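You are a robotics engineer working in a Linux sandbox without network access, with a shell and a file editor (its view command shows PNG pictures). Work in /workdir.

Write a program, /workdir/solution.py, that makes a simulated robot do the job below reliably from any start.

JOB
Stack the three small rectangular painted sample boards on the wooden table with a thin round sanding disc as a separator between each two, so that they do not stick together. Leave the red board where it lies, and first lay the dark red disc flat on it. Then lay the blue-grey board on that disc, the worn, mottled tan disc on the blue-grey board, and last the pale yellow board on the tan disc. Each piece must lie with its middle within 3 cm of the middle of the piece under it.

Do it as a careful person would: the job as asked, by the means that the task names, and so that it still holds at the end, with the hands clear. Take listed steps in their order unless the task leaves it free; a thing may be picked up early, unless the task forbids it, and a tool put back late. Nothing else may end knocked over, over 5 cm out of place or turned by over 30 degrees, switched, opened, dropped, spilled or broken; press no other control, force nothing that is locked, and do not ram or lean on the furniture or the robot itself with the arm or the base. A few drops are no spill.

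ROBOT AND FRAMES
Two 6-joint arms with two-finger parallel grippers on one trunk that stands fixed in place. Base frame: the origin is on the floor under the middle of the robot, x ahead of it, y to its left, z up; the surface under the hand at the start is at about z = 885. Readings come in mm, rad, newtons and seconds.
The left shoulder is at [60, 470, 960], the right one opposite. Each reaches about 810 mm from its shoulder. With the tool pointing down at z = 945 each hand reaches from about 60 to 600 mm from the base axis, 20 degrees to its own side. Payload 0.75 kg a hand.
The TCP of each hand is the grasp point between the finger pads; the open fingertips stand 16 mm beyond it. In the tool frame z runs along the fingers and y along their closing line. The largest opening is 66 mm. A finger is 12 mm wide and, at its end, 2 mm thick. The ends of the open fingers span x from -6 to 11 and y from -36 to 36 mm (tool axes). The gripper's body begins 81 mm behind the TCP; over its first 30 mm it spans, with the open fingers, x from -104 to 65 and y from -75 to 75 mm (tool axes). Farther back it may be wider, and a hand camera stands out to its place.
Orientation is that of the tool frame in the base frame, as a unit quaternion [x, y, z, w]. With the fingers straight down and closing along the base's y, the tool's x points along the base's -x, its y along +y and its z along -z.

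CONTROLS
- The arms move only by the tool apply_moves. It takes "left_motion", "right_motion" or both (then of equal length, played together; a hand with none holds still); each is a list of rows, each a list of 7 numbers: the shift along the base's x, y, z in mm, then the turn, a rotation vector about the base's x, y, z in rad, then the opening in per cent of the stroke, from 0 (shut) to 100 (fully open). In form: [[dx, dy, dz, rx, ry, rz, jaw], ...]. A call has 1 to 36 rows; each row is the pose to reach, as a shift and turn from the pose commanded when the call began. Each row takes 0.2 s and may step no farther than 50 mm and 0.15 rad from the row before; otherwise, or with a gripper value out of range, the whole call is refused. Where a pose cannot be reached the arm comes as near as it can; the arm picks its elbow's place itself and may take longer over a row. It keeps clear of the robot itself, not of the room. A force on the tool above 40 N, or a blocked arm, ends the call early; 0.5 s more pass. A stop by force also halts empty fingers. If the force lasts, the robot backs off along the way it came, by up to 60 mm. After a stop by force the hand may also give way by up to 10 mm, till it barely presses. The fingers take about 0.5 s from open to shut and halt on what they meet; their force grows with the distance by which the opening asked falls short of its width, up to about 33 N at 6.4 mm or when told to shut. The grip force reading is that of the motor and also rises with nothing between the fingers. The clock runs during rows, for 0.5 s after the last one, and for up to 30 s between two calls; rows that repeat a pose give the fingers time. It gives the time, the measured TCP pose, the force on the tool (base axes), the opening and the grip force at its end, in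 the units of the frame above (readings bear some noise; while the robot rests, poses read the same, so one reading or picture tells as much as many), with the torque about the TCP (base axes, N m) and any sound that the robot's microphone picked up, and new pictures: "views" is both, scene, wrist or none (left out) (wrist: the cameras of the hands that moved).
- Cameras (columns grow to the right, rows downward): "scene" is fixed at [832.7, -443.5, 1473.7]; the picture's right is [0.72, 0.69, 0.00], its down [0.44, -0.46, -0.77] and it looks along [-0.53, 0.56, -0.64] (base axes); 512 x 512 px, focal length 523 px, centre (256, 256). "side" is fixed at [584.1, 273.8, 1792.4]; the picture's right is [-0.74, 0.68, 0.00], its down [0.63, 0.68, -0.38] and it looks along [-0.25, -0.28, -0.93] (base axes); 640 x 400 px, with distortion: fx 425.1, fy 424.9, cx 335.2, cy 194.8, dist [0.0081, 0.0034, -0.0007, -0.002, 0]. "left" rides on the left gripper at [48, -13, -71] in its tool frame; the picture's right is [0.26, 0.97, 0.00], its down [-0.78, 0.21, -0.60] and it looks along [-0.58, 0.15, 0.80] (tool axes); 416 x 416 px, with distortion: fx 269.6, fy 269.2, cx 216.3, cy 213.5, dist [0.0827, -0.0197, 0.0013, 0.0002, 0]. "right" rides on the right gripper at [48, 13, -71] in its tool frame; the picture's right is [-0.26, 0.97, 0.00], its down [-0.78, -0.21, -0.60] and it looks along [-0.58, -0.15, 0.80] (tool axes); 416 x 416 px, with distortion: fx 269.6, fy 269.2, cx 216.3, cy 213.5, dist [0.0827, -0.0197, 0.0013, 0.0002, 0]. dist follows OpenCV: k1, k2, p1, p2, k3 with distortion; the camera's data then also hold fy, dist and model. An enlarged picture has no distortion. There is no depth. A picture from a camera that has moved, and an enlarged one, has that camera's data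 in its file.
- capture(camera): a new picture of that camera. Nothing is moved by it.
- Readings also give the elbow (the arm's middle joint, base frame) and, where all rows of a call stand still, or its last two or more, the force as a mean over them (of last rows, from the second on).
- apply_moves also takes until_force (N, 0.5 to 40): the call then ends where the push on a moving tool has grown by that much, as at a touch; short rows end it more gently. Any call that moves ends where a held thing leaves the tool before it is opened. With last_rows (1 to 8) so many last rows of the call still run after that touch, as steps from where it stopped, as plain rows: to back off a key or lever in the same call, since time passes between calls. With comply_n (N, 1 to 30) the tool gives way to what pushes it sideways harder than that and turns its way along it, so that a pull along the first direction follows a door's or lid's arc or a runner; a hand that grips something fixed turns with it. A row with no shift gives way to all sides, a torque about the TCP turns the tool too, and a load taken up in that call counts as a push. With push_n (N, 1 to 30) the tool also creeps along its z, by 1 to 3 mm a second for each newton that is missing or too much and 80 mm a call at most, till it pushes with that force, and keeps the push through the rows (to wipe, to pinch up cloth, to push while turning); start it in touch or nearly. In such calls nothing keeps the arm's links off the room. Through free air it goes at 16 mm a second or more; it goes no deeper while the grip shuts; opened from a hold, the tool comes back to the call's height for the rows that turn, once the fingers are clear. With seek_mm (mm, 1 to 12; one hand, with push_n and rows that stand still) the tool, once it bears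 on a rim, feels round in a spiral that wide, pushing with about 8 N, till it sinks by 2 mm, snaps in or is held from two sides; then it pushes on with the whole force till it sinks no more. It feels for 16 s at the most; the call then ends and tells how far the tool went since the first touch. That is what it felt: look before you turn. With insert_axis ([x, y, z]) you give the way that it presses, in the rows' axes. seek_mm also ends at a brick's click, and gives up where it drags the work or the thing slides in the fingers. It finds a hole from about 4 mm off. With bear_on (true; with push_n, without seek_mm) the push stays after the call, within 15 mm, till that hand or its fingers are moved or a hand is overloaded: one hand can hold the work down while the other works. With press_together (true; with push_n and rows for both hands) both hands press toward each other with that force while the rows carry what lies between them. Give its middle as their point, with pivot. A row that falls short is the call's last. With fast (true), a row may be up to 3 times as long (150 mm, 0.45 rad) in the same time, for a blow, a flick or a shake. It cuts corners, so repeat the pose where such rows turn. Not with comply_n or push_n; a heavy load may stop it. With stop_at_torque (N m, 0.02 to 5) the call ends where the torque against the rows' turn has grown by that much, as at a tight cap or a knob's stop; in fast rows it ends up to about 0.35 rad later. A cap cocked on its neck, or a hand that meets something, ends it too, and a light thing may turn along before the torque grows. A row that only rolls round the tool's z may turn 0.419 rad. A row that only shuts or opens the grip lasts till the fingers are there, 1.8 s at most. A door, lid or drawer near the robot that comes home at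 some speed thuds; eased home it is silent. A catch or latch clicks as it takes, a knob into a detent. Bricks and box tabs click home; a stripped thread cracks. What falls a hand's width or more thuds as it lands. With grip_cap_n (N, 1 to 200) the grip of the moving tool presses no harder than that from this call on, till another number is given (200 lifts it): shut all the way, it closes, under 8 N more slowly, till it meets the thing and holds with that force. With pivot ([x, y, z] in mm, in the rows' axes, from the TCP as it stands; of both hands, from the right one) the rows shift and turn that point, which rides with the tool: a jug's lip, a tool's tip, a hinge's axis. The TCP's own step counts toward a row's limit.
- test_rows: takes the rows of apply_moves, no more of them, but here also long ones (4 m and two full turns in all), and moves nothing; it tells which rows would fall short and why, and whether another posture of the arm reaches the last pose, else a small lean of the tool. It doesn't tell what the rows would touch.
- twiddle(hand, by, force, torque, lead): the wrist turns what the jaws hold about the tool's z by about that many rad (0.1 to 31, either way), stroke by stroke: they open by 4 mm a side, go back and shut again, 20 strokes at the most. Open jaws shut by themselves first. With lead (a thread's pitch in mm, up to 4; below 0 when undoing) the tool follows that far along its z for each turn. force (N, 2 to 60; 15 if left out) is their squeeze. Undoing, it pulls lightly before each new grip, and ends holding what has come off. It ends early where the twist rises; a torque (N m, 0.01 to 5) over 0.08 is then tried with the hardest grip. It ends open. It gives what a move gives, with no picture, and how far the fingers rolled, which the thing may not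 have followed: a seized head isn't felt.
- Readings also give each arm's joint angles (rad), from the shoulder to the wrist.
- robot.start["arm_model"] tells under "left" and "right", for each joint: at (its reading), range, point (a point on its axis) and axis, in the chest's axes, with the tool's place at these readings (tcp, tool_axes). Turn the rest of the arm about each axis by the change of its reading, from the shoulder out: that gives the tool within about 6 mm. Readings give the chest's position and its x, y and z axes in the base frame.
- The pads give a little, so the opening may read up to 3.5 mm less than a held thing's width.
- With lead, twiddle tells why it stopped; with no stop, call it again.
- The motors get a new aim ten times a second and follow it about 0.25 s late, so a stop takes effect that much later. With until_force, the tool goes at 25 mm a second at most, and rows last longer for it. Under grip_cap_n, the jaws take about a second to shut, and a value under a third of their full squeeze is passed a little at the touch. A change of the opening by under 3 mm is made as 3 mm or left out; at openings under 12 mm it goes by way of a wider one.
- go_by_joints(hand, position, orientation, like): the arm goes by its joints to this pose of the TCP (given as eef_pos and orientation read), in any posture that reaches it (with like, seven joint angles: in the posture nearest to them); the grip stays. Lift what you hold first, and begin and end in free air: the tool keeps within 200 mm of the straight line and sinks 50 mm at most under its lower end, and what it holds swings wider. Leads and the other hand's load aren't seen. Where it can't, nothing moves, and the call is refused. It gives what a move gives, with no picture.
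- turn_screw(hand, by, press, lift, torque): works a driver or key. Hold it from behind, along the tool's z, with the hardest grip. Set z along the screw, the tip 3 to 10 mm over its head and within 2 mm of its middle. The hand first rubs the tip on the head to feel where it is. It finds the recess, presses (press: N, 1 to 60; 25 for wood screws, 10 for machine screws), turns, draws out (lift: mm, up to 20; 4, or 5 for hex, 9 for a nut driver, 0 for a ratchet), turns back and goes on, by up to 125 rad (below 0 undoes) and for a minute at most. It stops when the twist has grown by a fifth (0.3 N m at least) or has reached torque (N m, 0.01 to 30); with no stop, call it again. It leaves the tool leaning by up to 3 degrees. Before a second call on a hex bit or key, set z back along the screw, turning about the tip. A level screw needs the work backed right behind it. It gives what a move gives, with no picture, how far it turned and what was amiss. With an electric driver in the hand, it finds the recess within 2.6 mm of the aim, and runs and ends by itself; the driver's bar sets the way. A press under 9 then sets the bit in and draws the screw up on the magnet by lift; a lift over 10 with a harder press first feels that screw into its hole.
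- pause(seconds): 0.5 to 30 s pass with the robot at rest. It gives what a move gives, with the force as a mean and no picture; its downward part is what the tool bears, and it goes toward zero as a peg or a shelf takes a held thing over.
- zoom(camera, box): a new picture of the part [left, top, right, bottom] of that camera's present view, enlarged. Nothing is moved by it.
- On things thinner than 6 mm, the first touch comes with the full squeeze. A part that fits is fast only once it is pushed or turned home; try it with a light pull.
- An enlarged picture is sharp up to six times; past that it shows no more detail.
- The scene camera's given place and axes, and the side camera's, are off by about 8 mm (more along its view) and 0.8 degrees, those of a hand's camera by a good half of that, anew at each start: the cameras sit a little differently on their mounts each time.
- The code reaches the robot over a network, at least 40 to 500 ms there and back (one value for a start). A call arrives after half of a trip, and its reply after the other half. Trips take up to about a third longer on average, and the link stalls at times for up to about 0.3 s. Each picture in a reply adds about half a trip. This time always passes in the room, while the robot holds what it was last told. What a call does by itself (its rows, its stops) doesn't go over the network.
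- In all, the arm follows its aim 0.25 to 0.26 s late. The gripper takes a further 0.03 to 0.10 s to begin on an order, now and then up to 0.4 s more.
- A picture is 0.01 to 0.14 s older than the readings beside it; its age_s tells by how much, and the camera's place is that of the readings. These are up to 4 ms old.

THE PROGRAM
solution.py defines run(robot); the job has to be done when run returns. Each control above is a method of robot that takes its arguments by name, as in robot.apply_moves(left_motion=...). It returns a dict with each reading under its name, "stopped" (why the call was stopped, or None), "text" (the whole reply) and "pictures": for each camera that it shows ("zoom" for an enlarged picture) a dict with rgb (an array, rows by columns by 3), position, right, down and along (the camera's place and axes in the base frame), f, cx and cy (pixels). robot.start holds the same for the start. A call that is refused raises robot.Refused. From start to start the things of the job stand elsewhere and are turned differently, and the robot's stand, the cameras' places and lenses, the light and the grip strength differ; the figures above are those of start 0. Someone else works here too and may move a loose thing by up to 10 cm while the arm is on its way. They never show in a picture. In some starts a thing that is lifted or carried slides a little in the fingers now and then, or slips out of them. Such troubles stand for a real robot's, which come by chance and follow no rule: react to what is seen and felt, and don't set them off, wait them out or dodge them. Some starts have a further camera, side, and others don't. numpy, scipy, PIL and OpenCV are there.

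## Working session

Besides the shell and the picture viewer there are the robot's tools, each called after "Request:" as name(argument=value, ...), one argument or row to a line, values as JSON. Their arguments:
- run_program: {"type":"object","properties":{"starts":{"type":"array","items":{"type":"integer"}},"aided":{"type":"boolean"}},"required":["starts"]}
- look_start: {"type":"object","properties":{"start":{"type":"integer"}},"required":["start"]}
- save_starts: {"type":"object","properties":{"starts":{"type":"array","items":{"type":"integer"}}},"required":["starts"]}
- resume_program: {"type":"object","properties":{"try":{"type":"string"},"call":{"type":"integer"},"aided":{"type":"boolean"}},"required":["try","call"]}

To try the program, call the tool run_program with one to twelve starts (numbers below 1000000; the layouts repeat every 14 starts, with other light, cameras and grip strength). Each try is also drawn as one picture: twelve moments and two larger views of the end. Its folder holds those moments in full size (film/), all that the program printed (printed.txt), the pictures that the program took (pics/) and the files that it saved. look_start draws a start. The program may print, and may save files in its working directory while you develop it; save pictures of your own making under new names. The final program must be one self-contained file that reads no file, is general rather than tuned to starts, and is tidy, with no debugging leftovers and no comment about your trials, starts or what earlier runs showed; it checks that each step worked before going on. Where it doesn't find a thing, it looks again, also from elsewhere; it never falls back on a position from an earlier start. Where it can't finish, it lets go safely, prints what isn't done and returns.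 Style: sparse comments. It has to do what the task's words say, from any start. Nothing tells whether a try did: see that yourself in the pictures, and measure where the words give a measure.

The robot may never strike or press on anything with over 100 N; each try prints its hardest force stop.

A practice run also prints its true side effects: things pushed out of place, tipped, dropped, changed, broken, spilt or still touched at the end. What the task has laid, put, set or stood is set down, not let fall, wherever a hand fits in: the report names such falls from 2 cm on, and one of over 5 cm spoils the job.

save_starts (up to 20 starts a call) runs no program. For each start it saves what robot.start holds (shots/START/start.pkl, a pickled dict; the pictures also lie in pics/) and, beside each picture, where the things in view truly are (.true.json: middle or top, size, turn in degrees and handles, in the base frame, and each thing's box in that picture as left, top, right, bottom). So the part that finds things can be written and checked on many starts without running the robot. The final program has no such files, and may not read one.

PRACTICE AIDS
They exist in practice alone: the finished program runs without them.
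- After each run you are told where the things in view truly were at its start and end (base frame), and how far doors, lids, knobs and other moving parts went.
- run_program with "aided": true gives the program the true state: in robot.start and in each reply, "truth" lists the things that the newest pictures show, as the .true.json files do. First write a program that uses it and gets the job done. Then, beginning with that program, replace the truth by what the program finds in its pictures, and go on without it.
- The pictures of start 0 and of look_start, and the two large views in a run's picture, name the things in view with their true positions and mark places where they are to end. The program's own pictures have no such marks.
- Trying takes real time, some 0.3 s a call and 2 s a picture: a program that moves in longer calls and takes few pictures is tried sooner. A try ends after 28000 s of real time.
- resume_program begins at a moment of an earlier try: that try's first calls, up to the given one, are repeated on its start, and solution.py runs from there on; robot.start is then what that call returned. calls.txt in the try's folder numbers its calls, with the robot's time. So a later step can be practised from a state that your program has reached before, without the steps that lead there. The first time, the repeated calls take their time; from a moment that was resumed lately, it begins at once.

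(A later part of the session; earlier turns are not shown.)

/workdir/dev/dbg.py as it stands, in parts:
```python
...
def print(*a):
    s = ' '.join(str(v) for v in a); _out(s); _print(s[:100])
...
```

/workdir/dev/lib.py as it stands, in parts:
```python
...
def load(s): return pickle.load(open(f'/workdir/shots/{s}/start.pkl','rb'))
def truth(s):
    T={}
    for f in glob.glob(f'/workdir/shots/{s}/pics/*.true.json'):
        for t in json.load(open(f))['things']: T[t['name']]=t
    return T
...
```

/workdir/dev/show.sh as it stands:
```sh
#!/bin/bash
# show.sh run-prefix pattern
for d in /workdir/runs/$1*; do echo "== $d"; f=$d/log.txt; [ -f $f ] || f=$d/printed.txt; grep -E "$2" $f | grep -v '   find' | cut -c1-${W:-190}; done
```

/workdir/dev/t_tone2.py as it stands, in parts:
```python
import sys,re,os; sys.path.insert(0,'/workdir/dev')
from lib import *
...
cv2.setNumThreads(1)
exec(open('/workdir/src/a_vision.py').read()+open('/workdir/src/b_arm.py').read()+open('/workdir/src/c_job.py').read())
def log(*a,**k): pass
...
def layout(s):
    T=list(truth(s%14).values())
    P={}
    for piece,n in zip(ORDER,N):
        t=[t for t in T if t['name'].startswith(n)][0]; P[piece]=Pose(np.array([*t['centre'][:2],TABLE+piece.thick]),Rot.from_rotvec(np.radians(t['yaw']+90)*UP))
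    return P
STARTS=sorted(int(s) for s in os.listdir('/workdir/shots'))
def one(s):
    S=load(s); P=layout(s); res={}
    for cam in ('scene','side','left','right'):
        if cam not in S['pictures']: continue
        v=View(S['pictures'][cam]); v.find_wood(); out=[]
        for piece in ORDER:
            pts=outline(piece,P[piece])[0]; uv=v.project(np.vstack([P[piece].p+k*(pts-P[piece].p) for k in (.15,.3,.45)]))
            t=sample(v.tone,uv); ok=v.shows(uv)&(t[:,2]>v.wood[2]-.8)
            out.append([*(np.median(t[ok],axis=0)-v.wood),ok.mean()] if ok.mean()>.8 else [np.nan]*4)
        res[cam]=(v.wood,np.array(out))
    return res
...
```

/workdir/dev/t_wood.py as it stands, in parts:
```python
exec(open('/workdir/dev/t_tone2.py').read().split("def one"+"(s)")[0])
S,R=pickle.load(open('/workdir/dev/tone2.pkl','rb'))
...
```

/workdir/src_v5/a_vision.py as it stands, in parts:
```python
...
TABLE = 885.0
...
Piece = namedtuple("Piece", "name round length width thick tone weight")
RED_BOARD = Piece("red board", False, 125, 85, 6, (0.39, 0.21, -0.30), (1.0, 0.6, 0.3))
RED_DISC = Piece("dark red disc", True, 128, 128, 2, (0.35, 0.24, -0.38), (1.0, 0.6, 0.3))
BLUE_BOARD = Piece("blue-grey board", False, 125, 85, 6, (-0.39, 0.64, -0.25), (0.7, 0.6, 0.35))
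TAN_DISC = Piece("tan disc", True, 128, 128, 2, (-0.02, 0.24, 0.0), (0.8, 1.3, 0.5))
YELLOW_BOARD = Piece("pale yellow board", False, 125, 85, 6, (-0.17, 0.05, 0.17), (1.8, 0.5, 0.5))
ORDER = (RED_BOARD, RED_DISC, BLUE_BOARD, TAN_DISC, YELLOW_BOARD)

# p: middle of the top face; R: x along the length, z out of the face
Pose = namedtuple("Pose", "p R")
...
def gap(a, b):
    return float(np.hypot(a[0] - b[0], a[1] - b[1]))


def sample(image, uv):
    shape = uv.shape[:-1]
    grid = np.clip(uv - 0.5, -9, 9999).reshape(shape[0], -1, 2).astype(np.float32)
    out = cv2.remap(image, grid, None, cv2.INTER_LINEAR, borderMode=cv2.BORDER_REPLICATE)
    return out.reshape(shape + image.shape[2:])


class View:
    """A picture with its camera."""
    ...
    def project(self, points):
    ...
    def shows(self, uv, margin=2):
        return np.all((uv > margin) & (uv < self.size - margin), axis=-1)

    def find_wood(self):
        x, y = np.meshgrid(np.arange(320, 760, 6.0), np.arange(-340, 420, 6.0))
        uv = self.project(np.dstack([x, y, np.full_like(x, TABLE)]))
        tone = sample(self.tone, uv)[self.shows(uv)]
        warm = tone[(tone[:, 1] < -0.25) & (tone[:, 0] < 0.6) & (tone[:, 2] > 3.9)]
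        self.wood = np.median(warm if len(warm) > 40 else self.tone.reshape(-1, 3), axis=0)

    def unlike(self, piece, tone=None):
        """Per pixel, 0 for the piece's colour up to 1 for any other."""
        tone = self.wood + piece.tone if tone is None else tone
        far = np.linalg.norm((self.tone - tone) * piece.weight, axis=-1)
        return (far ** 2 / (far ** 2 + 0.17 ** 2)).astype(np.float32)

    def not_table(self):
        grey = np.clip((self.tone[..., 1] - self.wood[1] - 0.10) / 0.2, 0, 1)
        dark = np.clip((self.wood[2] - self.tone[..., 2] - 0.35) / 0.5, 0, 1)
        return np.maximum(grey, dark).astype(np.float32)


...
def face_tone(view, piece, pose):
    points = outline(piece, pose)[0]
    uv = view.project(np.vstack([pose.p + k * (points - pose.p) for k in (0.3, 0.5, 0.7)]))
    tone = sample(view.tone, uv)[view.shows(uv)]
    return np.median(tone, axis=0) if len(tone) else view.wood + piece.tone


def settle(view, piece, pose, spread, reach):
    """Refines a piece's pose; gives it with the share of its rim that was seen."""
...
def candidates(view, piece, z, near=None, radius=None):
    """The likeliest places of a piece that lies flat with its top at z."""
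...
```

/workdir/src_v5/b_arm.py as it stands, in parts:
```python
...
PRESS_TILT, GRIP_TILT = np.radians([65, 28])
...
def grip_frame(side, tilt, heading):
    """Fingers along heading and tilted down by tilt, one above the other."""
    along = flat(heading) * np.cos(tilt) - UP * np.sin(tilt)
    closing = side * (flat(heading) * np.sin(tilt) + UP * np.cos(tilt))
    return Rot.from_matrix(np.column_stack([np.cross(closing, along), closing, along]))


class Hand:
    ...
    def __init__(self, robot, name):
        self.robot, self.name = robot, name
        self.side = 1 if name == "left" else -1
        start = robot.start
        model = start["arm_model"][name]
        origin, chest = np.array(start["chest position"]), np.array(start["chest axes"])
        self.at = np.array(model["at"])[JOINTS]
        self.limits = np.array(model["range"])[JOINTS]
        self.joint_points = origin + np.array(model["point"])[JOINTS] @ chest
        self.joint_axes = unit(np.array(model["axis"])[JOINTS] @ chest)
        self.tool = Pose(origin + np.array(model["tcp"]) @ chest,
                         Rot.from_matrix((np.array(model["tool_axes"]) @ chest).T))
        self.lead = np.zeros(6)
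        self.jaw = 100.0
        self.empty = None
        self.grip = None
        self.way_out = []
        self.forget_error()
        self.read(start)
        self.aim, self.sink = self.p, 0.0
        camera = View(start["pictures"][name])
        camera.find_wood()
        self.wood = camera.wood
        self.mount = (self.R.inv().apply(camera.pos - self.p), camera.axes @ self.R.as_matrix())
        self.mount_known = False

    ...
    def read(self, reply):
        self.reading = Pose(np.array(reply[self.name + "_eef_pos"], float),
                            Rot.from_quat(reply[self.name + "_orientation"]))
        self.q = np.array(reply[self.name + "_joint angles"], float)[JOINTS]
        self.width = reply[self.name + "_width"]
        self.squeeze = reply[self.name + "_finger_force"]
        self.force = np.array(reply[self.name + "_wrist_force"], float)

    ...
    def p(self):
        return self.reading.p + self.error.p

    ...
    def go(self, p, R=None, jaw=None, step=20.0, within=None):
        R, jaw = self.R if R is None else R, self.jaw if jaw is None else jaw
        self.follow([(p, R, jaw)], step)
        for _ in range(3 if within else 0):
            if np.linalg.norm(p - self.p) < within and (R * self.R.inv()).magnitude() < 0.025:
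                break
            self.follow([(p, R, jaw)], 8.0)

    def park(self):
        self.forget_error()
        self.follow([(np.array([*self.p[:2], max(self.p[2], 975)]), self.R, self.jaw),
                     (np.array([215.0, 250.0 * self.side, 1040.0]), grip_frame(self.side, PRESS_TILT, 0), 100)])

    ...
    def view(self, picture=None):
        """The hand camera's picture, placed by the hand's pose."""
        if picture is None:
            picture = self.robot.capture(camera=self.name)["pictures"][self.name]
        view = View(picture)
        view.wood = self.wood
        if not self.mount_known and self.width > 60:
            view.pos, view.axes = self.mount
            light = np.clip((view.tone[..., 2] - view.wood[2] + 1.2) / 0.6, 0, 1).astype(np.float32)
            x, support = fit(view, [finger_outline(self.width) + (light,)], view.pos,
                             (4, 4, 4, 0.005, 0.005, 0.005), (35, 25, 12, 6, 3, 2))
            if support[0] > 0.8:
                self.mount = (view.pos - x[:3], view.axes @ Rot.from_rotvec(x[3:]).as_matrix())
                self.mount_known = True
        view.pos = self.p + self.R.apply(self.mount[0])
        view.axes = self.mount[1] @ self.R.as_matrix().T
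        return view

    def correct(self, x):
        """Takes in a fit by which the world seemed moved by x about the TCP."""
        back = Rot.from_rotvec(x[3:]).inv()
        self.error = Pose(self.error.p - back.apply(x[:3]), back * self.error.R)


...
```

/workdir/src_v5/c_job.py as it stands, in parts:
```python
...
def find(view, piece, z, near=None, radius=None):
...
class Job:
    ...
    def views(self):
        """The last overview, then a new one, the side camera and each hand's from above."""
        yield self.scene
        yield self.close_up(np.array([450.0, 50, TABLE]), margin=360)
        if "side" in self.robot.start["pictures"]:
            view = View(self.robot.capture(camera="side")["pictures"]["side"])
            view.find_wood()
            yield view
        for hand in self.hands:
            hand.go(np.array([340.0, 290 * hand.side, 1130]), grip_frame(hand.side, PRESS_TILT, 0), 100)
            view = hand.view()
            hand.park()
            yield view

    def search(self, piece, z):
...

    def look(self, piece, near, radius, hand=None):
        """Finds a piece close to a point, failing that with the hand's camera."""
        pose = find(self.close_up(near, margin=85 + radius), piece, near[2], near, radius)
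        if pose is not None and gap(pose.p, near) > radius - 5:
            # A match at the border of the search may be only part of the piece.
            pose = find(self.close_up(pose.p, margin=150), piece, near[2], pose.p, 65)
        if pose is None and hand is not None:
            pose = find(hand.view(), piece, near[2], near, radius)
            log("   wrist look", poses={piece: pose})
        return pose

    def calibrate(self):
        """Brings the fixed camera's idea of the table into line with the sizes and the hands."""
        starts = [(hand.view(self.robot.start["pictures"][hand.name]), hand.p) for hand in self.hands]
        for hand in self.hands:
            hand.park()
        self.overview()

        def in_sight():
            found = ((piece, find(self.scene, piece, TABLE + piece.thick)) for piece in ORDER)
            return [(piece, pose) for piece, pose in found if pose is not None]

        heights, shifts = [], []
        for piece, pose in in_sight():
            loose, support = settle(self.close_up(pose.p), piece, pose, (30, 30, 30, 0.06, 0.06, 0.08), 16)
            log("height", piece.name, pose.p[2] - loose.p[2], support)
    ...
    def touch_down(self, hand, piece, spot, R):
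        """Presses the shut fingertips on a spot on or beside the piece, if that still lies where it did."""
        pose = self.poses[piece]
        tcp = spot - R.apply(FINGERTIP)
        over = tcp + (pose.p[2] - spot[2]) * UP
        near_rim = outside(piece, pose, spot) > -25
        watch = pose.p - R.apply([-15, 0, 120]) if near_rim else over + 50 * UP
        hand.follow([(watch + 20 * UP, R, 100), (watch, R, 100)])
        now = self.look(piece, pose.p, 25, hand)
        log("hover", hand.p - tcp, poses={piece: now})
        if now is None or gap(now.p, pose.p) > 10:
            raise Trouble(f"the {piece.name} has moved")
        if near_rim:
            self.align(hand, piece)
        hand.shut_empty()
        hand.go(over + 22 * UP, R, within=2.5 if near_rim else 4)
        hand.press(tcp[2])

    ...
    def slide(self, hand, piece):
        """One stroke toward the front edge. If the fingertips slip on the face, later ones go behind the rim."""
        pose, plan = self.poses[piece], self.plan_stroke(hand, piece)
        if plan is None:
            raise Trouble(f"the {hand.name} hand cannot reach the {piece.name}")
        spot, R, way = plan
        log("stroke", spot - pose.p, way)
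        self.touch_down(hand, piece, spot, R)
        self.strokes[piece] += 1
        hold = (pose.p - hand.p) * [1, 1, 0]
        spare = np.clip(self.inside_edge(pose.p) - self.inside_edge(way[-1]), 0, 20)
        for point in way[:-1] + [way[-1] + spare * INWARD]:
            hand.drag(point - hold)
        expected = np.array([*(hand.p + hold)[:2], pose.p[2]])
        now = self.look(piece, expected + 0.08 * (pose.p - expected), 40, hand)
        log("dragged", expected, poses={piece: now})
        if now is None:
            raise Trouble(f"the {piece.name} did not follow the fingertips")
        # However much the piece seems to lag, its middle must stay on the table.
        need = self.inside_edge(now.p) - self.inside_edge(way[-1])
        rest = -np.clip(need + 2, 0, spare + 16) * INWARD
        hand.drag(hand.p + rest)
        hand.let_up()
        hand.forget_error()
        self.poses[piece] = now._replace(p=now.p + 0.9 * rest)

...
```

```bash
cd /workdir && python3 - <<'E'
s=open('src/a_vision.py').read()
old=s[s.index("    def find_wood(self):"):s.index("    def unlike(self")]
new='''    def find_wood(self):
        """Takes the table's colour from where it shines least. False if it is not in the picture."""
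        x, y = np.meshgrid(np.arange(320, 760, 6.0), np.arange(-340, 420, 6.0))
        uv = self.project(np.dstack([x, y, np.full_like(x, TABLE)]))
        tone = sample(self.tone, uv)[self.shows(uv)]
        warm = tone[(tone[:, 1] < -0.25) & (tone[:, 0] < 0.6) & (tone[:, 2] > 3.9)]
        if len(warm) < 200:
            self.wood = np.median(self.tone, axis=(0, 1))
            return False
        sheen = warm @ [0.9, 1, 0]
        self.wood = np.median(warm[sheen <= np.percentile(sheen, 30)], axis=0)
        return True

'''
s=s.replace(old,new)
s=s.replace("(0.39, 0.21, -0.30)","(0.40, 0.22, -0.33)").replace("(0.35, 0.24, -0.38)","(0.37, 0.23, -0.45)").replace("(-0.39, 0.64, -0.25)","(-0.35, 0.62, -0.28)").replace("(-0.02, 0.24, 0.0)","(0.02, 0.23, -0.06)").replace("(-0.17, 0.05, 0.17)","(-0.14, 0.05, 0.11)")
open('src/a_vision.py','w').write(s)
E
cat > dev/t_cand.py <<'E'
import sys
SRC=sys.argv[1]; CAMS=sys.argv[2].split(',') if len(sys.argv)>2 else ['scene']
exec(open('/workdir/dev/t_tone2.py').read().split("def one"+"(s)")[0].replace('/workdir/src/','/workdir/'+SRC+'/'))
def one(s):
    S=load(s); P=layout(s); res={}
    for cam in CAMS:
        if cam not in S['pictures']: continue
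        v=View(S['pictures'][cam]); v.find_wood(); out=[]
        for piece in ORDER:
            good=[np.nan]*3; bad=[0,0,0]
            for rank,(guess,score) in enumerate(candidates(v,piece,TABLE+piece.thick)):
                scale = v.focal[0] / np.linalg.norm(guess.p - v.pos)
                pose, support = settle(v, piece, guess, (6, 6, 0, 0, 0, 0.08), max(5, 6 * scale))
                if gap(pose.p,P[piece].p)<40 and np.isnan(good[0]): good=[score,support,rank]
                elif score>bad[0]: bad=[score,support,min(ORDER,key=lambda o:gap(P[o].p,pose.p))==piece]
            out.append(good+bad)
        res[cam]=np.array(out,float)
    return res
with Pool(2) as p: R=p.map(one,STARTS)
pickle.dump((STARTS,R),open(f'/workdir/dev/cand_{SRC}.pkl','wb'))
for cam in CAMS:
    ss=[s for s,r in zip(STARTS,R) if cam in r]; A=np.array([r[cam] for r in R if cam in r]); print('==',cam,len(A))
    for k,piece in enumerate(ORDER):
        a=A[:,k]; print(piece.name,'missing',np.isnan(a[:,0]).sum(),'rank>0',(a[:,2]>0).sum(),'score',np.nanpercentile(a[:,0],[0,2,10,50]),'support',np.nanpercentile(a[:,1],[0,2,10,50]),'| false score',np.percentile(a[:,3],[50,90,100]),'sup',np.percentile(a[:,4],[50,90,100]))
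        print('     worst',[(ss[i],*np.round(a[i,:2],2).tolist()) for i in np.argsort(np.nan_to_num(a[:,0]))[:3]],' false',[(ss[i],*np.round(a[i,3:5],2).tolist()) for i in np.argsort(-a[:,3]-a[:,4])[:3]])
E
time python3 dev/t_cand.py src_v5; time python3 dev/t_cand.py src
```

```text
== scene 134
red board missing 1 rank>0 0 score [0.45 0.64 0.75 0.86] support [0.5  0.53 0.6  0.82] | false score [0.48 0.53 0.56] sup [0.58 0.65 0.73]
     worst [(512241, nan, nan), (501369, 0.45, 0.88), (600101, 0.58, 0.59)]  false [(600064, 0.53, 0.73), (600022, 0.52, 0.7), (600092, 0.53, 0.65)]
dark red disc missing 0 rank>0 0 score [0.79 0.83 0.91 0.96] support [0.49 0.56 0.73 1.  ] | false score [0.26 0.3  0.35] sup [0.24 0.31 0.77]
     worst [(501369, 0.79, 1.0), (140008, 0.79, 1.0), (600057, 0.82, 0.54)]  false [(512241, 0.1, 0.77), (10, 0.35, 0.39), (600009, 0.34, 0.33)]
blue-grey board missing 0 rank>0 0 score [0.59 0.66 0.84 0.92] support [0.5  0.54 0.66 0.93] | false score [0.39 0.42 0.54] sup [0.62 0.65 0.69]
     worst [(140008, 0.59, 0.88), (140005, 0.59, 0.86), (600070, 0.64, 0.86)]  false [(600101, 0.54, 0.59), (600046, 0.45, 0.64), (600005, 0.46, 0.63)]
tan disc missing 2 rank>0 0 score [0.39 0.64 0.82 0.91] support [0.64 0.68 0.8  0.93] | false score [0.2  0.31 0.92] sup [0.19 0.39 0.98]
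     worst [(512241, nan, nan), (600021, nan, nan), (501369, 0.39, 0.99)]  false [(600021, 0.92, 0.89), (512241, 0.74, 0.95), (600027, 0.13, 0.98)]
pale yellow board missing 1 rank>0 0 score [0.81 0.84 0.88 0.93] support [0.49 0.5  0.72 0.99] | false score [0.43 0.49 0.86] sup [0.6  0.68 0.81]
     worst [(512241, nan, nan), (140008, 0.81, 0.72), (600103, 0.83, 0.78)]  false [(512241, 0.86, 0.77), (600062, 0.4, 0.81), (600031, 0.53, 0.68)]
== scene 134
red board missing 1 rank>0 0 score [0.45 0.66 0.75 0.85] support [0.51 0.54 0.6  0.81] | false score [0.48 0.52 0.56] sup [0.56 0.65 0.72]
     worst [(512241, nan, nan), (501369, 0.45, 0.88), (600101, 0.65, 0.81)]  false [(600022, 0.54, 0.69), (600064, 0.51, 0.72), (8, 0.56, 0.65)]
dark red disc missing 0 rank>0 0 score [0.8  0.87 0.94 0.96] support [0.49 0.55 0.72 1.  ] | false score [0.26 0.3  0.35] sup [0.25 0.32 0.78]
     worst [(600057, 0.8, 0.52), (600018, 0.85, 0.8), (600082, 0.86, 0.6)]  false [(512241, 0.11, 0.78), (600017, 0.31, 0.4), (10, 0.35, 0.34)]
blue-grey board missing 0 rank>0 0 score [0.68 0.75 0.87 0.91] support [0.5  0.53 0.64 0.93] | false score [0.37 0.41 0.56] sup [0.62 0.65 0.69]
     worst [(140005, 0.68, 0.86), (140008, 0.74, 0.88), (600070, 0.74, 0.85)]  false [(600101, 0.56, 0.59), (600089, 0.42, 0.69), (600036, 0.45, 0.65)]
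tan disc missing 1 rank>0 1 score [0.15 0.85 0.91 0.94] support [0.22 0.65 0.79 0.93] | false score [0.21 0.33 0.94] sup [0.2  0.4  0.96]
     worst [(512241, nan, nan), (600021, 0.15, 0.22), (501369, 0.7, 0.99)]  false [(600021, 0.94, 0.89), (512241, 0.86, 0.96), (600056, 0.16, 0.93)]
pale yellow board missing 1 rank>0 0 score [0.6  0.87 0.89 0.93] support [0.49 0.5  0.73 0.99] | false score [0.45 0.49 0.86] sup [0.61 0.68 0.8 ]
     worst [(512241, nan, nan), (600013, 0.6, 0.79), (501369, 0.84, 0.89)]  false [(512241, 0.86, 0.78), (8, 0.41, 0.8), (600002, 0.49, 0.72)]
real	2m42.867s
user	5m6.968s
sys	0m10.224s

real	2m47.917s
user	5m15.479s
sys	0m10.698s
```

```bash
cd /workdir && cat > dev/t_c2.py <<'E'
exec(open('/workdir/dev/t_tone2.py').read().split("def one"+"(s)")[0])
for s in (9,512241,600021,600007):
    print(s,[(t['name'][:8],np.round(t['centre'][:2]).tolist(),round(t['yaw'])) for t in sorted(truth(s).values(),key=lambda t:t['name'])], load(s)['left_eef_pos'])
for s in (600022,8,501369,600101,600013):
    S=load(s); P=layout(s); v=View(S['pictures']['scene']); v.find_wood()
    for piece in ORDER[::2]:
        o=[]
        for guess,score in candidates(v,piece,TABLE+piece.thick):
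            scale = v.focal[0] / np.linalg.norm(guess.p - v.pos)
            pose, support = settle(v, piece, guess, (6, 6, 0, 0, 0, 0.08), max(5, 6 * scale))
            n=min(ORDER,key=lambda o:gap(P[o].p,pose.p))
            o.append(f"{n.name}@{gap(P[n].p,pose.p):.0f} sc{score:.2f} su{support:.2f} {face_tone(v,piece,pose)-v.wood}")
        print(s,piece.name,' | '.join(o))
E
python3 dev/t_c2.py
```

```text
9 [('brick sa', [485.0, 34.0], -104), ('new sand', [446.0, 183.0], -27), ('slate sa', [630.0, 149.0], 90), ('straw sa', [574.0, -194.0], 90), ('used san', [440.0, -170.0], 90)] [330.7, 126.8, 1041.6]
512241 [('brick sa', [485.0, 34.0], -104), ('new sand', [446.0, 183.0], -27), ('slate sa', [630.0, 149.0], 90), ('straw sa', [574.0, -194.0], 90), ('used san', [440.0, -170.0], 90)] [327.9, 719.0, 1089.0]
600021 [('brick sa', [485.0, 34.0], -104), ('new sand', [446.0, 183.0], -27), ('slate sa', [630.0, 149.0], 90), ('straw sa', [574.0, -194.0], 90), ('used san', [440.0, -170.0], 90)] [327.7, 134.0, 1041.9]
600007 [('brick sa', [485.0, 34.0], -104), ('new sand', [446.0, 183.0], -27), ('slate sa', [630.0, 149.0], 90), ('straw sa', [574.0, -194.0], 90), ('used san', [440.0, -170.0], 90)] [337.0, 108.1, 1041.5]
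600022 red board red board@8 sc0.74 su0.88 [ 0.39  0.24 -0.33] | red board@27 sc0.54 su0.69 [ 0.39  0.24 -0.33] | dark red disc@10 sc0.39 su0.41 [ 0.31  0.29 -0.36]
600022 blue-grey board blue-grey board@8 sc0.88 su0.81 [-0.42  0.68 -0.21] | blue-grey board@29 sc0.39 su0.51 [-0.42  0.69 -0.22] | blue-grey board@24 sc0.28 su0.30 [-0.41  0.67 -0.19]
600022 pale yellow board pale yellow board@6 sc0.89 su0.89 [-0.17  0.05  0.16] | pale yellow board@22 sc0.34 su0.62 [-0.17  0.04  0.15] | blue-grey board@163 sc0.32 su0.31 [-0.05  0.16  0.2 ]
8 red board red board@23 sc0.75 su0.86 [ 0.41  0.22 -0.36] | red board@36 sc0.56 su0.65 [ 0.41  0.22 -0.36] | dark red disc@35 sc0.45 su0.23 [ 0.39  0.23 -0.41]
8 blue-grey board blue-grey board@18 sc0.88 su0.94 [-0.33  0.62 -0.29] | blue-grey board@8 sc0.43 su0.59 [-0.33  0.62 -0.29] | blue-grey board@44 sc0.37 su0.56 [-0.32  0.62 -0.29]
8 pale yellow board pale yellow board@19 sc0.89 su0.91 [-0.12  0.05  0.07] | dark red disc@111 sc0.41 su0.80 [-0.02  0.05  0.05] | pale yellow board@11 sc0.37 su0.61 [-0.11  0.05  0.07]
501369 red board red board@6 sc0.45 su0.88 [ 0.2   0.3  -0.13] | dark red disc@4 sc0.39 su0.35 [ 0.4   0.14 -0.57] | pale yellow board@188 sc0.38 su0.50 [ 0.21  0.   -0.35]
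501369 blue-grey board blue-grey board@10 sc0.81 su0.86 [-0.28  0.51 -0.19] | blue-grey board@40 sc0.28 su0.43 [-0.28  0.51 -0.2 ] | blue-grey board@11 sc0.26 su0.60 [-0.28  0.5  -0.18]
501369 pale yellow board pale yellow board@5 sc0.84 su0.89 [-0.15  0.13  0.18] | pale yellow board@15 sc0.49 su0.64 [-0.14  0.1   0.16] | dark red disc@287 sc0.38 su0.72 [-0.04  0.11  0.02]
600101 red board red board@9 sc0.65 su0.81 [ 0.31  0.3  -0.21] | dark red disc@20 sc0.49 su0.43 [ 0.41  0.22 -0.46] | dark red disc@27 sc0.42 su0.41 [ 0.41  0.22 -0.45]
600101 blue-grey board blue-grey board@11 sc0.91 su0.70 [-0.31  0.62 -0.27] | blue-grey board@455 sc0.56 su0.59 [-0.14  0.4  -0.56] | blue-grey board@11 sc0.41 su0.42 [-0.31  0.62 -0.25]
600101 pale yellow board pale yellow board@10 sc0.90 su0.99 [-0.12  0.04  0.1 ] | pale yellow board@13 sc0.43 su0.64 [-0.13  0.04  0.1 ] | pale yellow board@39 sc0.31 su0.46 [-0.12  0.05  0.09]
600013 red board red board@13 sc0.83 su0.56 [ 0.4   0.26 -0.33] | red board@28 sc0.54 su0.51 [ 0.41  0.25 -0.33] | dark red disc@17 sc0.43 su0.28 [ 0.36  0.28 -0.45]
600013 blue-grey board blue-grey board@6 sc0.91 su0.50 [-0.39  0.69 -0.32] | blue-grey board@38 sc0.35 su0.23 [-0.39  0.7  -0.31] | blue-grey board@26 sc0.33 su0.25 [-0.38  0.69 -0.32]
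600013 pale yellow board pale yellow board@17 sc0.60 su0.79 [-0.18  0.18  0.22] | dark red disc@205 sc0.41 su0.45 [-0.03 -0.02  0.03] | pale yellow board@32 sc0.37 su0.68 [-0.18  0.18  0.22]
```

```bash
cd /workdir && python3 - <<'E'
s=open('src/a_vision.py').read()
old=s[s.index("    def unlike(self"):s.index("    def not_table(self")]
new='''    def unlike(self, piece, tone=None):
        """Per pixel, 0 for the piece's colour up to 1 for any other. Paint may shine toward white."""
        off = (self.tone - (self.wood + piece.tone if tone is None else tone)) * piece.weight
        if tone is None and not piece.round:
            sheen = 0.25 * (WHITE - piece.tone) * piece.weight
            off -= np.clip(off @ sheen / (sheen @ sheen), 0, 1)[..., None] * sheen
        far = np.sum(off ** 2, axis=-1)
        return (far / (far + 0.17 ** 2)).astype(np.float32)

'''
s=s.replace(old,new)
s=s.replace("ORDER = (RED_BOARD, RED_DISC, BLUE_BOARD, TAN_DISC, YELLOW_BOARD)\n","ORDER = (RED_BOARD, RED_DISC, BLUE_BOARD, TAN_DISC, YELLOW_BOARD)\nWHITE = np.array([-0.27, 0.47, 0.45])\n")
open('src/a_vision.py','w').write(s)
s=open('dev/t_cand.py').read()
s=s.replace("if gap(pose.p,P[piece].p)<40 and np.isnan(good[0]): good=[score,support,rank]\n                elif score>bad[0]: bad=[score,support,min(ORDER,key=lambda o:gap(P[o].p,pose.p))==piece]",
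"if gap(pose.p,P[piece].p)<65:\n                    if np.isnan(good[0]): good=[score,support,rank]; err=gap(pose.p,P[piece].p)\n                elif score>bad[0]: bad=[score,support,0]")
s=s.replace("out.append(good+bad)","out.append(good+bad+[err])").replace("good=[np.nan]*3;","err=np.nan; good=[np.nan]*3;")
s+="        print('     err',np.nanpercentile(a[:,6],[50,90,100]),[ss[i] for i in np.argsort(-np.nan_to_num(a[:,6]))[:4]])\n"
open('dev/t_cand.py','w').write(s)
E
time python3 dev/t_cand.py src scene,side
```

```text
== scene 134
red board missing 0 rank>0 0 score [0.73 0.78 0.82 0.88] support [0.52 0.55 0.6  0.82] | false score [0.45 0.48 0.51] sup [0.33 0.5  0.78]
     worst [(600076, 0.73, 0.72), (600108, 0.76, 0.77), (600039, 0.78, 0.71)]  false [(600004, 0.44, 0.78), (600013, 0.46, 0.59), (9, 0.5, 0.52)]
     err [12.53 24.46 46.29] [512241, 600021, 600057, 600085]
dark red disc missing 0 rank>0 0 score [0.8  0.87 0.94 0.96] support [0.49 0.55 0.72 1.  ] | false score [0.26 0.3  0.35] sup [0.25 0.32 0.44]
     worst [(600057, 0.8, 0.52), (600018, 0.85, 0.8), (600082, 0.86, 0.6)]  false [(600017, 0.31, 0.4), (10, 0.35, 0.34), (600056, 0.25, 0.44)]
     err [12.69 22.51 39.71] [600057, 512241, 600021, 600025]
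blue-grey board missing 0 rank>0 0 score [0.83 0.86 0.89 0.92] support [0.5  0.54 0.65 0.94] | false score [0.   0.   0.56] sup [0.   0.   0.75]
     worst [(140005, 0.83, 0.86), (600009, 0.85, 0.95), (600057, 0.85, 0.78)]  false [(600101, 0.56, 0.59), (1, 0.34, 0.75), (600089, 0.37, 0.59)]
     err [12.31 23.06 38.12] [512241, 600057, 600021, 600025]
tan disc missing 0 rank>0 0 score [0.7  0.87 0.91 0.94] support [0.62 0.66 0.81 0.93] | false score [0.21 0.31 0.49] sup [0.17 0.35 0.47]
     worst [(501369, 0.7, 0.99), (600013, 0.82, 0.62), (512241, 0.86, 0.96)]  false [(600049, 0.41, 0.47), (600042, 0.49, 0.38), (600075, 0.35, 0.43)]
     err [12.87 24.43 52.49] [512241, 600021, 600085, 600076]
pale yellow board missing 0 rank>0 0 score [0.87 0.89 0.91 0.94] support [0.49 0.5  0.72 0.99] | false score [0.36 0.45 0.53] sup [0.32 0.62 0.84]
     worst [(512241, 0.87, 0.78), (600046, 0.88, 0.97), (600072, 0.89, 0.99)]  false [(600033, 0.37, 0.84), (8, 0.41, 0.8), (600062, 0.39, 0.81)]
     err [11.01 21.38 45.54] [512241, 600021, 600076, 600085]
== side 134
red board missing 0 rank>0 2 score [0.42 0.57 0.79 0.88] support [0.45 0.55 0.64 0.76] | false score [0.48 0.58 0.65] sup [0.39 0.5  0.85]
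     worst [(600078, 0.42, 0.46), (600107, 0.48, 0.6), (600041, 0.5, 0.45)]  false [(600030, 0.55, 0.85), (600038, 0.65, 0.66), (600040, 0.6, 0.66)]
     err [ 7.94 13.47 24.94] [600008, 600078, 600044, 600073]
dark red disc missing 4 rank>0 3 score [0.13 0.24 0.59 0.93] support [0.19 0.39 0.72 0.93] | false score [0.26 0.3  0.37] sup [0.24 0.33 0.46]
     worst [(600039, nan, nan), (600024, nan, nan), (600067, nan, nan)]  false [(600096, 0.37, 0.46), (600022, 0.32, 0.38), (600050, 0.33, 0.33)]
     err [ 7.25 13.64 52.63] [2, 600089, 13, 600008]
blue-grey board missing 0 rank>0 0 score [0.62 0.83 0.91 0.93] support [0.57 0.78 0.88 0.92] | false score [0.   0.   0.39] sup [0.   0.   0.68]
     worst [(600067, 0.62, 0.59), (600094, 0.66, 1.0), (600113, 0.79, 0.86)]  false [(2, 0.39, 0.68), (600087, 0.39, 0.5), (600049, 0.37, 0.5)]
     err [ 7.53 12.94 22.99] [600008, 600044, 600043, 600073]
tan disc missing 3 rank>0 1 score [0.34 0.36 0.59 0.91] support [0.24 0.43 0.64 0.88] | false score [0.25 0.35 0.47] sup [0.23 0.36 0.46]
     worst [(600001, nan, nan), (600051, nan, nan), (600061, nan, nan)]  false [(600090, 0.47, 0.46), (600035, 0.42, 0.42), (600073, 0.41, 0.36)]
     err [ 7.54 14.27 25.94] [600008, 600045, 600034, 600100]
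pale yellow board missing 0 rank>0 0 score [0.74 0.84 0.9  0.93] support [0.79 0.81 0.95 0.99] | false score [0.38 0.5  0.62] sup [0.42 0.61 0.78]
     worst [(600061, 0.74, 0.79), (600094, 0.83, 1.0), (600001, 0.84, 0.88)]  false [(600031, 0.6, 0.66), (2, 0.56, 0.69), (1, 0.62, 0.59)]
     err [ 7.75 13.45 25.42] [600008, 600100, 600030, 600045]
real	5m51.696s
user	11m10.951s
sys	0m11.765s
```

```bash
cd /workdir && dev/show.sh 034 'start fit|shift |height' | cut -c1-140
```

```text
== /workdir/runs/034_start500010
[4 10s] height red board -2.94 0.96
[5 10s] height dark red disc -14.29 1.00
[6 10s] height blue-grey board -11.46 1.00
[7 10s] height tan disc -8.37 0.96
[8 10s] height pale yellow board -5.95 1.00
[8 10s] start fit [31.4 -2.7 -5.5] [ 5.3 -2.8  1.5] (0.35 0.92 0.91)
[8 10s] start fit [30.4  9.9 -0.2] [-0.7 -2.9 -1.5] (0.01 0.98 0.99)
[8 10s] shift [30.9  3.6 -8.4]
== /workdir/runs/034_start501369
[4 10s] height red board 1.07 0.95
[5 10s] height dark red disc -1.06 1.00
[6 10s] height blue-grey board 1.39 1.00
[7 10s] height pale yellow board 4.34 1.00
[7 10s] start fit [-10.7  -0.3  -0.1] [-1.9  4.1  2.4] (0.97 0.94)
[7 10s] start fit [-8.7  2.6  1. ] [ 1.7  2.4 -1.1] (0.03 0.99 0.98)
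[7 10s] shift [-9.7  1.1  1.2]
== /workdir/runs/034_start502728
[4 10s] height red board 1.64 0.99
[5 10s] height dark red disc -3.17 1.00
[6 10s] height blue-grey board -4.26 1.00
[7 10s] height tan disc -7.08 0.98
[8 10s] height pale yellow board -5.06 1.00
[8 10s] start fit [-4.1 18.3 -1.4] [ 2.5  0.5 -0.8] (0.06 0.89 0.97)
[8 10s] start fit [ 0.6 16.5  0.1] [-0.5 -1.   1.9] (0.94 0.89)
[8 10s] shift [-1.8 17.4 -4.3]
== /workdir/runs/034_start504087
[4 10s] height red board 5.85 1.00
[5 10s] height dark red disc 3.20 1.00
[6 10s] height blue-grey board 6.95 1.00
[7 10s] height tan disc 5.27 0.94
[8 10s] height pale yellow board 8.16 1.00
[8 10s] start fit [-10.1   9.5  -0.7] [-1.9  2.4  2.3] (1.00 0.95)
[8 10s] start fit [-10.3  14.2   0.2] [ 1.5  0.5 -3. ] (0.90 0.98)
[8 10s] shift [-10.2  11.9   5.8]
== /workdir/runs/034_start505446
[4 10s] height red board -14.66 0.93
[5 10s] height dark red disc -5.95 1.00
[6 10s] height blue-grey board -1.76 1.00
[7 10s] height tan disc 1.16 0.98
[8 10s] height pale yellow board 1.90 1.00
[8 10s] start fit [ 5.1 -2.4 -1.3] [0.5 0.3 0.7] (0.03 0.92 0.86)
[8 10s] start fit [-2.5 -1.   0.2] [ 1.5  0.5 -1.6] (0.97 0.98)
[8 10s] shift [ 1.3 -1.7 -1.8]
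== /workdir/runs/034_start506805
[4 11s] height red board 3.03 1.00
[5 11s] height dark red disc -1.97 1.00
[6 11s] height blue-grey board 2.32 1.00
[7 11s] height tan disc 1.73 1.00
[8 11s] height pale yellow board 2.44 1.00
[8 11s] start fit [10.9  4.1 -1.7] [-0.   0.4 -1.7] (0.03 1.00 0.95)
[8 11s] start fit [16.2  1.6 -0. ] [-1.3 -1.3  2.1] (0.67 0.93)
[8 11s] shift [13.5  2.8  2.3]
== /workdir/runs/034_start508164
[4 10s] height red board 19.30 0.99
[5 10s] height dark red disc 9.09 1.00
[6 10s] height blue-grey board 10.35 1.00
[7 10s] height tan disc 15.90 0.98
[8 10s] height pale yellow board 14.87 1.00
[8 10s] start fit [12.2  1.7 -1.1] [ 4.6 -0.8  0.5] (0.26 1.00 0.99)
[8 10s] start fit [ 6.5  5.7 -0.4] [-1.3 -4.   0.5] (0.98 0.97)
[8 10s] shift [ 9.4  3.7 14.9]
== /workdir/runs/034_start509523
[4 10s] height red board -0.74 0.99
[5 10s] height dark red disc 0.09 0.81
[6 10s] height blue-grey board 1.18 0.99
[7 10s] height tan disc 2.63 1.00
[8 10s] height pale yellow board 2.63 1.00
[8 10s] start fit [-12.8  -9.7  -2.4] [ 0.   0.4 -0. ] (1.00 0.97)
[8 10s] start fit [ -6.2 -11.6  -1. ] [-0.5  1.6  4.2] (0.00 0.71 0.95)
[8 10s] shift [ -9.5 -10.6   1.2]
== /workdir/runs/034_start510882
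[4 10s] height red board 20.11 0.92
[5 10s] height dark red disc 10.05 1.00
[6 10s] height blue-grey board 14.85 0.91
[7 10s] height tan disc 14.51 1.00
[8 10s] height pale yellow board 16.29 1.00
[8 10s] start fit [ 5.   2.6 -2.2] [ 2.4 -2.5 -1. ] (1.00 0.92)
[8 10s] start fit [-1.3  6.6  0.8] [ 2.7  4.  -1.9] (0.85 0.96)
[8 10s] shift [ 1.8  4.6 14.9]
== /workdir/runs/034_start512241
[4 11s] height red board 22.13 0.98
[5 11s] height dark red disc 19.53 1.00
[6 11s] height blue-grey board 21.28 0.99
[7 11s] height tan disc 22.41 0.99
[8 11s] height pale yellow board 24.25 1.00
[8 11s] start fit [-22.6 -17.   -0.5] [ 0.6  0.8 -1. ] (0.98 0.96)
[8 11s] shift [-22.6 -17.   22.1]
== /workdir/runs/034_start513600
[4 10s] height red board 12.34 0.95
[5 10s] height dark red disc 4.14 0.99
[6 10s] height blue-grey board 8.50 0.98
[7 10s] height tan disc 10.27 0.98
[8 10s] height pale yellow board 11.87 1.00
[8 10s] start fit [23.6 -0.3 -3.5] [ 0.6  1.6 -5.4] (0.61 0.86 0.81)
[8 10s] start fit [20.8 -4.6 -1.2] [ 0.4  1.5 -3.2] (0.91 0.96)
[8 10s] shift [22.2 -2.4 10.3]
== /workdir/runs/034_start514959
[4 10s] height red board 15.44 0.96
[5 10s] height dark red disc 10.21 1.00
[6 10s] height blue-grey board 13.43 0.95
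[7 10s] height tan disc 9.02 0.97
[8 10s] height pale yellow board 12.36 1.00
[8 10s] start fit [-9.8  3.7  1.1] [-1.8  0.3  1.5] (0.07 0.94 0.84)
[8 10s] start fit [-8.5  1.4 -2.1] [-0.2  2.8 -2.2] (0.01 0.78 0.96)
[8 10s] shift [-9.2  2.6 12.4]
```

```bash
cd /workdir && sed -n 1,60p runs/034_start512241/log.txt | grep -v '   find' | cut -c1-260
```

```text
[4 11s] height red board 22.13 0.98
[5 11s] height dark red disc 19.53 1.00
[6 11s] height blue-grey board 21.28 0.99
[7 11s] height tan disc 22.41 0.99
[8 11s] height pale yellow board 24.25 1.00
[8 11s] start fit [-22.6 -17.   -0.5] [ 0.6  0.8 -1. ] (0.98 0.96)
[8 11s] shift [-22.6 -17.   22.1]
[11 11s] edge 294.48 -12.00 294.73 -13.79
[13 11s] review new=[437.  174.7 886. ] slate=[622.8 140.1 888. ] used=[ 435.3 -174.8  886. ] straw=[ 567.2 -202.4  888. ] brick=[480.4  30.  888. ]
[13 11s] stroke [14.  0.  0.] ([313. 195. 887.])
[15 26s] hover [ 0.4  0.1 54.4] new=[437.  174.6 886. ]
[19 31s] press 5.90 [ 2.4 -2.1  6.5]
[20 32s] press 1.80 [ 2.7 -2.5  7.2]
[21 33s] press 0.70 [ 3.2 -4.8 11.5]
[22 34s] press 0.50 [ 1.8 -4.7 15.6]
[23 36s] drag [394.7 178.4 902.2] strain [ -6.    0.4 -12.2] [ 12.4 -11.2   6.8]
[24 38s] drag [342.7 187.9 901.5] strain [ -6.    1.  -11.4] [ 12.3 -10.5   6.2]
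[25 38s] dragged [336.1 194.6 887. ] new=[342.2 193.5 886. ]
[26 40s] drag [316.4 188.2 901.1] strain [ -7.8  -0.3 -12.1] [ 11.9 -10.3   7.4]
[29 44s] at edge 23.37 new=[315.4 194.7 886. ]
[30 44s] wrist [-4.8 -8.4 -0.2] [ 0.3 -1.4  0.9] (1.00 1.00) x [5.  8.3 0.1]
[32 46s] wrist [-4.2 -8.1  0.4] [ 0.2 -1.4  0.9] (0.91 0.96) x [-0.6 -0.3 -0.6]
[35 53s] lifted
[36 56s] shut 0.70 28.30 (0.00 21.50) depth 33.00
[38 57s] held [0.9 1.  3.6] [ 0.5 -0.4 -0.5] (0.92) 0.70 28.10 new=[357.4 195.2 940. ] tilt 27
[40 61s] target brick=[476.6  25.5 888. ]
[42 63s] held [-0.1  1.8 -1.9] [-0.5  0.   0.4] (0.85) 0.70 28.00 new=[469.5  27.6 933.2] tilt 28
[44 66s] down -0.00 [0.5 1.  0.3]
[45 69s] opened depth 33.88
[45 69s] lower by [ 16.7   0.1 -11.4]
[46 72s] low [-0.6  0.4 -1.8]
[47 75s] back [-47.   -1.1   1.5]
```

```bash
cd /workdir && for r in 02 03; do grep -c 'wrist look' runs/${r}*/log.txt | grep -v ':0'; done; grep -h -B3 -A2 'wrist look' runs/03[0-4]*/log.txt | grep -v -E 'press|drag \[' | cut -c1-170 | head -70
```

```text
runs/030_start27/log.txt:3
runs/032_start27/log.txt:5
runs/033_start420003/log.txt:3
runs/033_start560005/log.txt:3
runs/033_start630006/log.txt:4
runs/033_start840010/log.txt:3
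runs/034_start501369/log.txt:13
[26 42s]    wrist look new=None
[26 42s] dragged [288.3 253.2 887. ] new=None
While at the dark red disc: the dark red disc did not follow the fingertips.
--
[190 307s]    wrist look used=None
[190 307s] dragged [296.8 -74.6 887. ] used=None
While at the tan disc: the tan disc did not follow the fingertips.
--
[209 336s]    find tan disc 0.47 0.33
[210 336s]    wrist look used=None
[210 336s] dragged [297.9 -59.1 887. ] used=None
While at the tan disc: the tan disc did not follow the fingertips.
--
[27 42s]    wrist look new=None
[27 42s] dragged [295.6 215.  887. ] new=None
While at the dark red disc: the dark red disc did not follow the fingertips.
--
[197 326s]    wrist look used=None
[197 326s] dragged [298.  -74.1 887. ] used=None
While at the tan disc: the tan disc did not follow the fingertips.
--
[216 356s]    find tan disc 0.44 0.47
[217 356s]    wrist look used=None
[217 356s] dragged [298.1 -58.3 887. ] used=None
While at the tan disc: the tan disc did not follow the fingertips.
--
[273 450s]    find tan disc 0.60 0.14
[274 450s]    wrist look used=None
[274 450s] dragged [294.4   0.8 887. ] used=None
While at the tan disc: the tan disc did not follow the fingertips.
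--
[428 712s]    find pale yellow board 0.49 0.38
[429 712s]    wrist look straw=None
[429 712s] dragged [295.3 -58.4 891. ] straw=None
While at the pale yellow board: the pale yellow board did not follow the fingertips.
--
[13 10s]   TRUE 1 [428. -22. 888.] [383. 120. 886.]
[13 10s] MOVED dark red disc [ 93.6 -30.9   0. ]
[13 10s] stroke [14.  0.  0.] ([266.3 195.  887. ])
[16 27s]    wrist look new=None
[16 27s] hover [ 0.5  2.2 52.7] new=None
While at the dark red disc: the dark red disc has moved.
--
[123 198s]   TRUE 2 [427. -22. 888.] [426. -20. 892.] [574. 112. 888.]
[123 198s] MOVED blue-grey board [-67.7 -32.8   0. ]
[123 198s] stroke [14.  0.  0.] ([265.5 165.  891. ])
[126 208s]    wrist look slate=None
[126 208s] hover [-1.4  2.8 45.5] slate=None
While at the blue-grey board: the blue-grey board has moved.
--
[225 368s]   TRUE 4 [427. -22. 888.] [426. -20. 892.] [427. -21. 896.] [425. -22. 900.] [ 518. -202.  888.]
[225 368s] MOVED pale yellow board [-23.8 -80.4   0. ]
[225 368s] stroke [14.  0.  0.] ([ 268.1 -195.   891. ])
[228 374s]    wrist look straw=None
[228 374s] hover [-2.5 -1.6 52.6] straw=None
While at the pale yellow board: the pale yellow board has moved.
--
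[61 89s]   TRUE 2 [487.  37. 888.] [485.  38. 892.] [619. 180. 888.]
[61 89s] MOVED blue-grey board [-82.4 -52.5   0. ]
[61 89s] stroke [14.  0.  0.] ([319.4 225.  891. ])
[64 98s]    wrist look slate=None
[64 98s] hover [-0.9  1.8 53.1] slate=None
While at the blue-grey board: the blue-grey board has moved.
--
[130 190s]   TRUE 3 [487.  37. 888.] [487.  37. 892.] [481.  36. 896.] [ 440. -120.  886.]
[130 190s] MOVED tan disc [ 90.7 -13.6   0. ]
[130 190s] stroke [14.  0.  0.] ([ 494.9 -113.3  887. ] [ 324.7 -165.   887. ])
[133 199s]    wrist look used=None
[133 199s] hover [-1.4 -1.9 49.8] used=None
While at the tan disc: the tan disc has moved.
```

```bash
cd /workdir && python3 - <<'E'
s=open('src/b_arm.py').read()
s=s.replace('''        camera = View(start["pictures"][name])
        camera.find_wood()
        self.wood = camera.wood
''','''        camera = View(start["pictures"][name])
        self.wood = None
''')
s=s.replace('''        view.wood = self.wood
        if not self.mount_known''','''        view.wood = self.wood
        if view.wood is None and view.find_wood():
            self.wood = view.wood
        if not self.mount_known''')
open('src/b_arm.py','w').write(s)
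s=open('src/c_job.py').read()
s=s.replace('''        for hand in self.hands:
            hand.go(np.array([340.0, 290 * hand.side, 1130]), grip_frame(hand.side, PRESS_TILT, 0), 100)
            view = hand.view()
            hand.park()
            yield view
''','''        for hand in self.hands:
            yield hand.look_out()[0]
''')
s=s.replace('''    def look(self, piece, near, radius, hand=None):
        """Finds a piece close to a point, failing that with the hand's camera."""
''','''    def look(self, piece, near, radius):
        """Finds a piece close to a point."""
''')
s=s.replace('''        if pose is None and hand is not None:
            pose = find(hand.view(), piece, near[2], near, radius)
            log("   wrist look", poses={piece: pose})
''','')
s=s.replace('''        starts = [(hand.view(self.robot.start["pictures"][hand.name]), hand.p) for hand in self.hands]
        for hand in self.hands:
            hand.park()
''','''        starts = [(hand.view(self.robot.start["pictures"][hand.name]), hand.p) for hand in self.hands]
        for hand in self.hands:
            hand.park()
        starts = [hand.look_out() if hand.wood is None else start for hand, start in zip(self.hands, starts)]
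''')
s=s.replace('''        now = self.look(piece, pose.p, 25, hand)
        log("hover", hand.p - tcp, poses={piece: now})
        if now is None or gap(now.p, pose.p) > 10:
''','''        now, slack = self.look(piece, pose.p, 25), 10
        if now is None:
            now, slack = find(hand.view(), piece, pose.p[2], pose.p, 25), 22
            log("   wrist look", poses={piece: now})
        log("hover", hand.p - tcp, poses={piece: now})
        if now is None or gap(now.p, pose.p) > slack:
''')
s=s.replace('''        now = self.look(piece, expected + 0.08 * (pose.p - expected), 40, hand)
''','''        expected += 0.08 * (pose.p - expected)
        now = self.look(piece, expected, 40) or find(hand.view(), piece, expected[2], expected, 40)
''')
open('src/c_job.py','w').write(s)
s=open('src/b_arm.py').read()
s=s.replace('''    def correct(self, x):''','''    def look_out(self):
        """A view of the table from high above, and where the hand was."""
        self.go(np.array([340.0, 290 * self.side, 1130]), grip_frame(self.side, PRESS_TILT, 0), 100)
        view, place = self.view(), self.p
        self.park()
        return view, place

    def correct(self, x):''')
open('src/b_arm.py','w').write(s)
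E
cat > dev/t_w2.py <<'E'
exec(open('/workdir/dev/t_tone2.py').read().split("def one"+"(s)")[0])
def one(s):
    S=load(s); o=[]
    for cam in ('scene','side','left','right'):
        if cam not in S['pictures']: o.append([np.nan]*4); continue
        v=View(S['pictures'][cam]); ok=v.find_wood()
        x, y = np.meshgrid(np.arange(320, 760, 6.0), np.arange(-340, 420, 6.0))
        uv = v.project(np.dstack([x, y, np.full_like(x, TABLE)]))
        tone = sample(v.tone, uv)[v.shows(uv)]
        o.append([((tone[:, 1] < -0.25) & (tone[:, 0] < 0.6) & (tone[:, 2] > 3.9)).sum(),*v.wood])
    return o
with Pool(2) as p: A=np.array(p.map(one,STARTS))
for j in range(4):
    print(j,[(STARTS[i],A[i,j,0]) for i in np.argsort(A[:,j,0])[:7]]); ok=A[:,j,0]>200
    print(np.percentile(A[ok,j,1:],[0,2,50,98,100],axis=0).T)
print([(s,np.round(load(s)['left_eef_pos']),np.round(load(s)['right_eef_pos'])) for s in STARTS if abs(load(s)['left_eef_pos'][1]-120)>130 or abs(load(s)['right_eef_pos'][1]+120)>130])
E
python3 dev/t_w2.py; dev/build.sh
```

```text
0 [(600025, np.float64(4459.0)), (600081, np.float64(4554.0)), (600011, np.float64(4583.0)), (600053, np.float64(5346.0)), (600001, np.float64(5466.0)), (600015, np.float64(5474.0)), (600038, np.float64(5545.0))]
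[[ 0.18  0.21  0.27  0.33  0.35]
 [-0.69 -0.67 -0.58 -0.48 -0.45]
 [ 4.57  4.68  4.91  5.12  5.25]]
1 [(600067, np.float64(6375.0)), (600019, np.float64(6592.0)), (10, np.float64(6719.0)), (600091, np.float64(6741.0)), (600031, np.float64(6744.0)), (600002, np.float64(6758.0)), (600089, np.float64(6772.0))]
[[ 0.13  0.2   0.26  0.33  0.36]
 [-0.67 -0.64 -0.55 -0.46 -0.44]
 [ 4.77  4.79  4.94  5.12  5.32]]
2 [(512241, np.float64(0.0)), (600032, np.float64(0.0)), (600101, np.float64(0.0)), (600074, np.float64(0.0)), (600081, np.float64(1334.0)), (600025, np.float64(1658.0)), (13, np.float64(2064.0))]
[[ 0.13  0.16  0.24  0.3   0.31]
 [-0.65 -0.58 -0.5  -0.43 -0.42]
 [ 4.69  4.76  4.97  5.14  5.21]]
3 [(600071, np.float64(2238.0)), (600001, np.float64(2782.0)), (600015, np.float64(2939.0)), (600051, np.float64(3003.0)), (600037, np.float64(3150.0)), (600079, np.float64(3440.0)), (600029, np.float64(3478.0))]
[[ 0.18  0.19  0.26  0.33  0.35]
 [-0.64 -0.62 -0.52 -0.44 -0.42]
 [ 4.57  4.77  4.95  5.12  5.14]]
[(13, array([ 355.,  346., 1107.]), array([ 289.,  -22., 1041.])), (512241, array([ 328.,  719., 1089.]), array([ 268., -112., 1097.])), (600011, array([ 328.,  330., 1157.]), array([ 290.,  -11., 1040.])), (600019, array([ 369.,  284., 1064.]), array([ 286.,  -50., 1041.])), (600022, array([ 401.,  272., 1043.]), array([ 286.,  -48., 1064.])), (600025, array([ 369.,  356., 1091.]), array([ 288.,  -28., 1041.])), (600032, array([ 306.,  739., 1062.]), array([ 265., -117., 1078.])), (600033, array([ 370.,  284., 1081.]), array([ 282.,  -69., 1062.])), (600039, array([ 318.,  272., 1104.]), array([ 290.,   -6., 1040.])), (600050, array([ 327.,  262., 1102.]), array([ 283.,  -65., 1064.])), (600053, array([ 342.,  282., 1109.]), array([ 290.,   -2., 1041.])), (600067, array([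 386.,  290., 1071.]), array([ 289.,  -16., 1040.])), (600071, array([ 276.,   90., 1083.]), array([ 400., -265., 1043.])), (600074, array([ 306.,  739., 1065.]), array([ 280.,  -75., 1102.])), (600075, array([ 395.,  261., 1062.]), array([ 282.,  -72., 1074.])), (600081, array([ 417.,  387., 1084.]), array([ 290.,  -15., 1040.])), (600092, array([ 313.,  278., 1099.]), array([ 288.,  -27., 1040.])), (600101, array([ 315.,  731., 1068.]), array([ 278.,  -82., 1094.])), (600109, array([ 322.,  308., 1086.]), array([ 289.,  -23., 1041.])), (600110, array([ 388.,  270., 1043.]), array([ 276.,  -89., 1089.]))]
```

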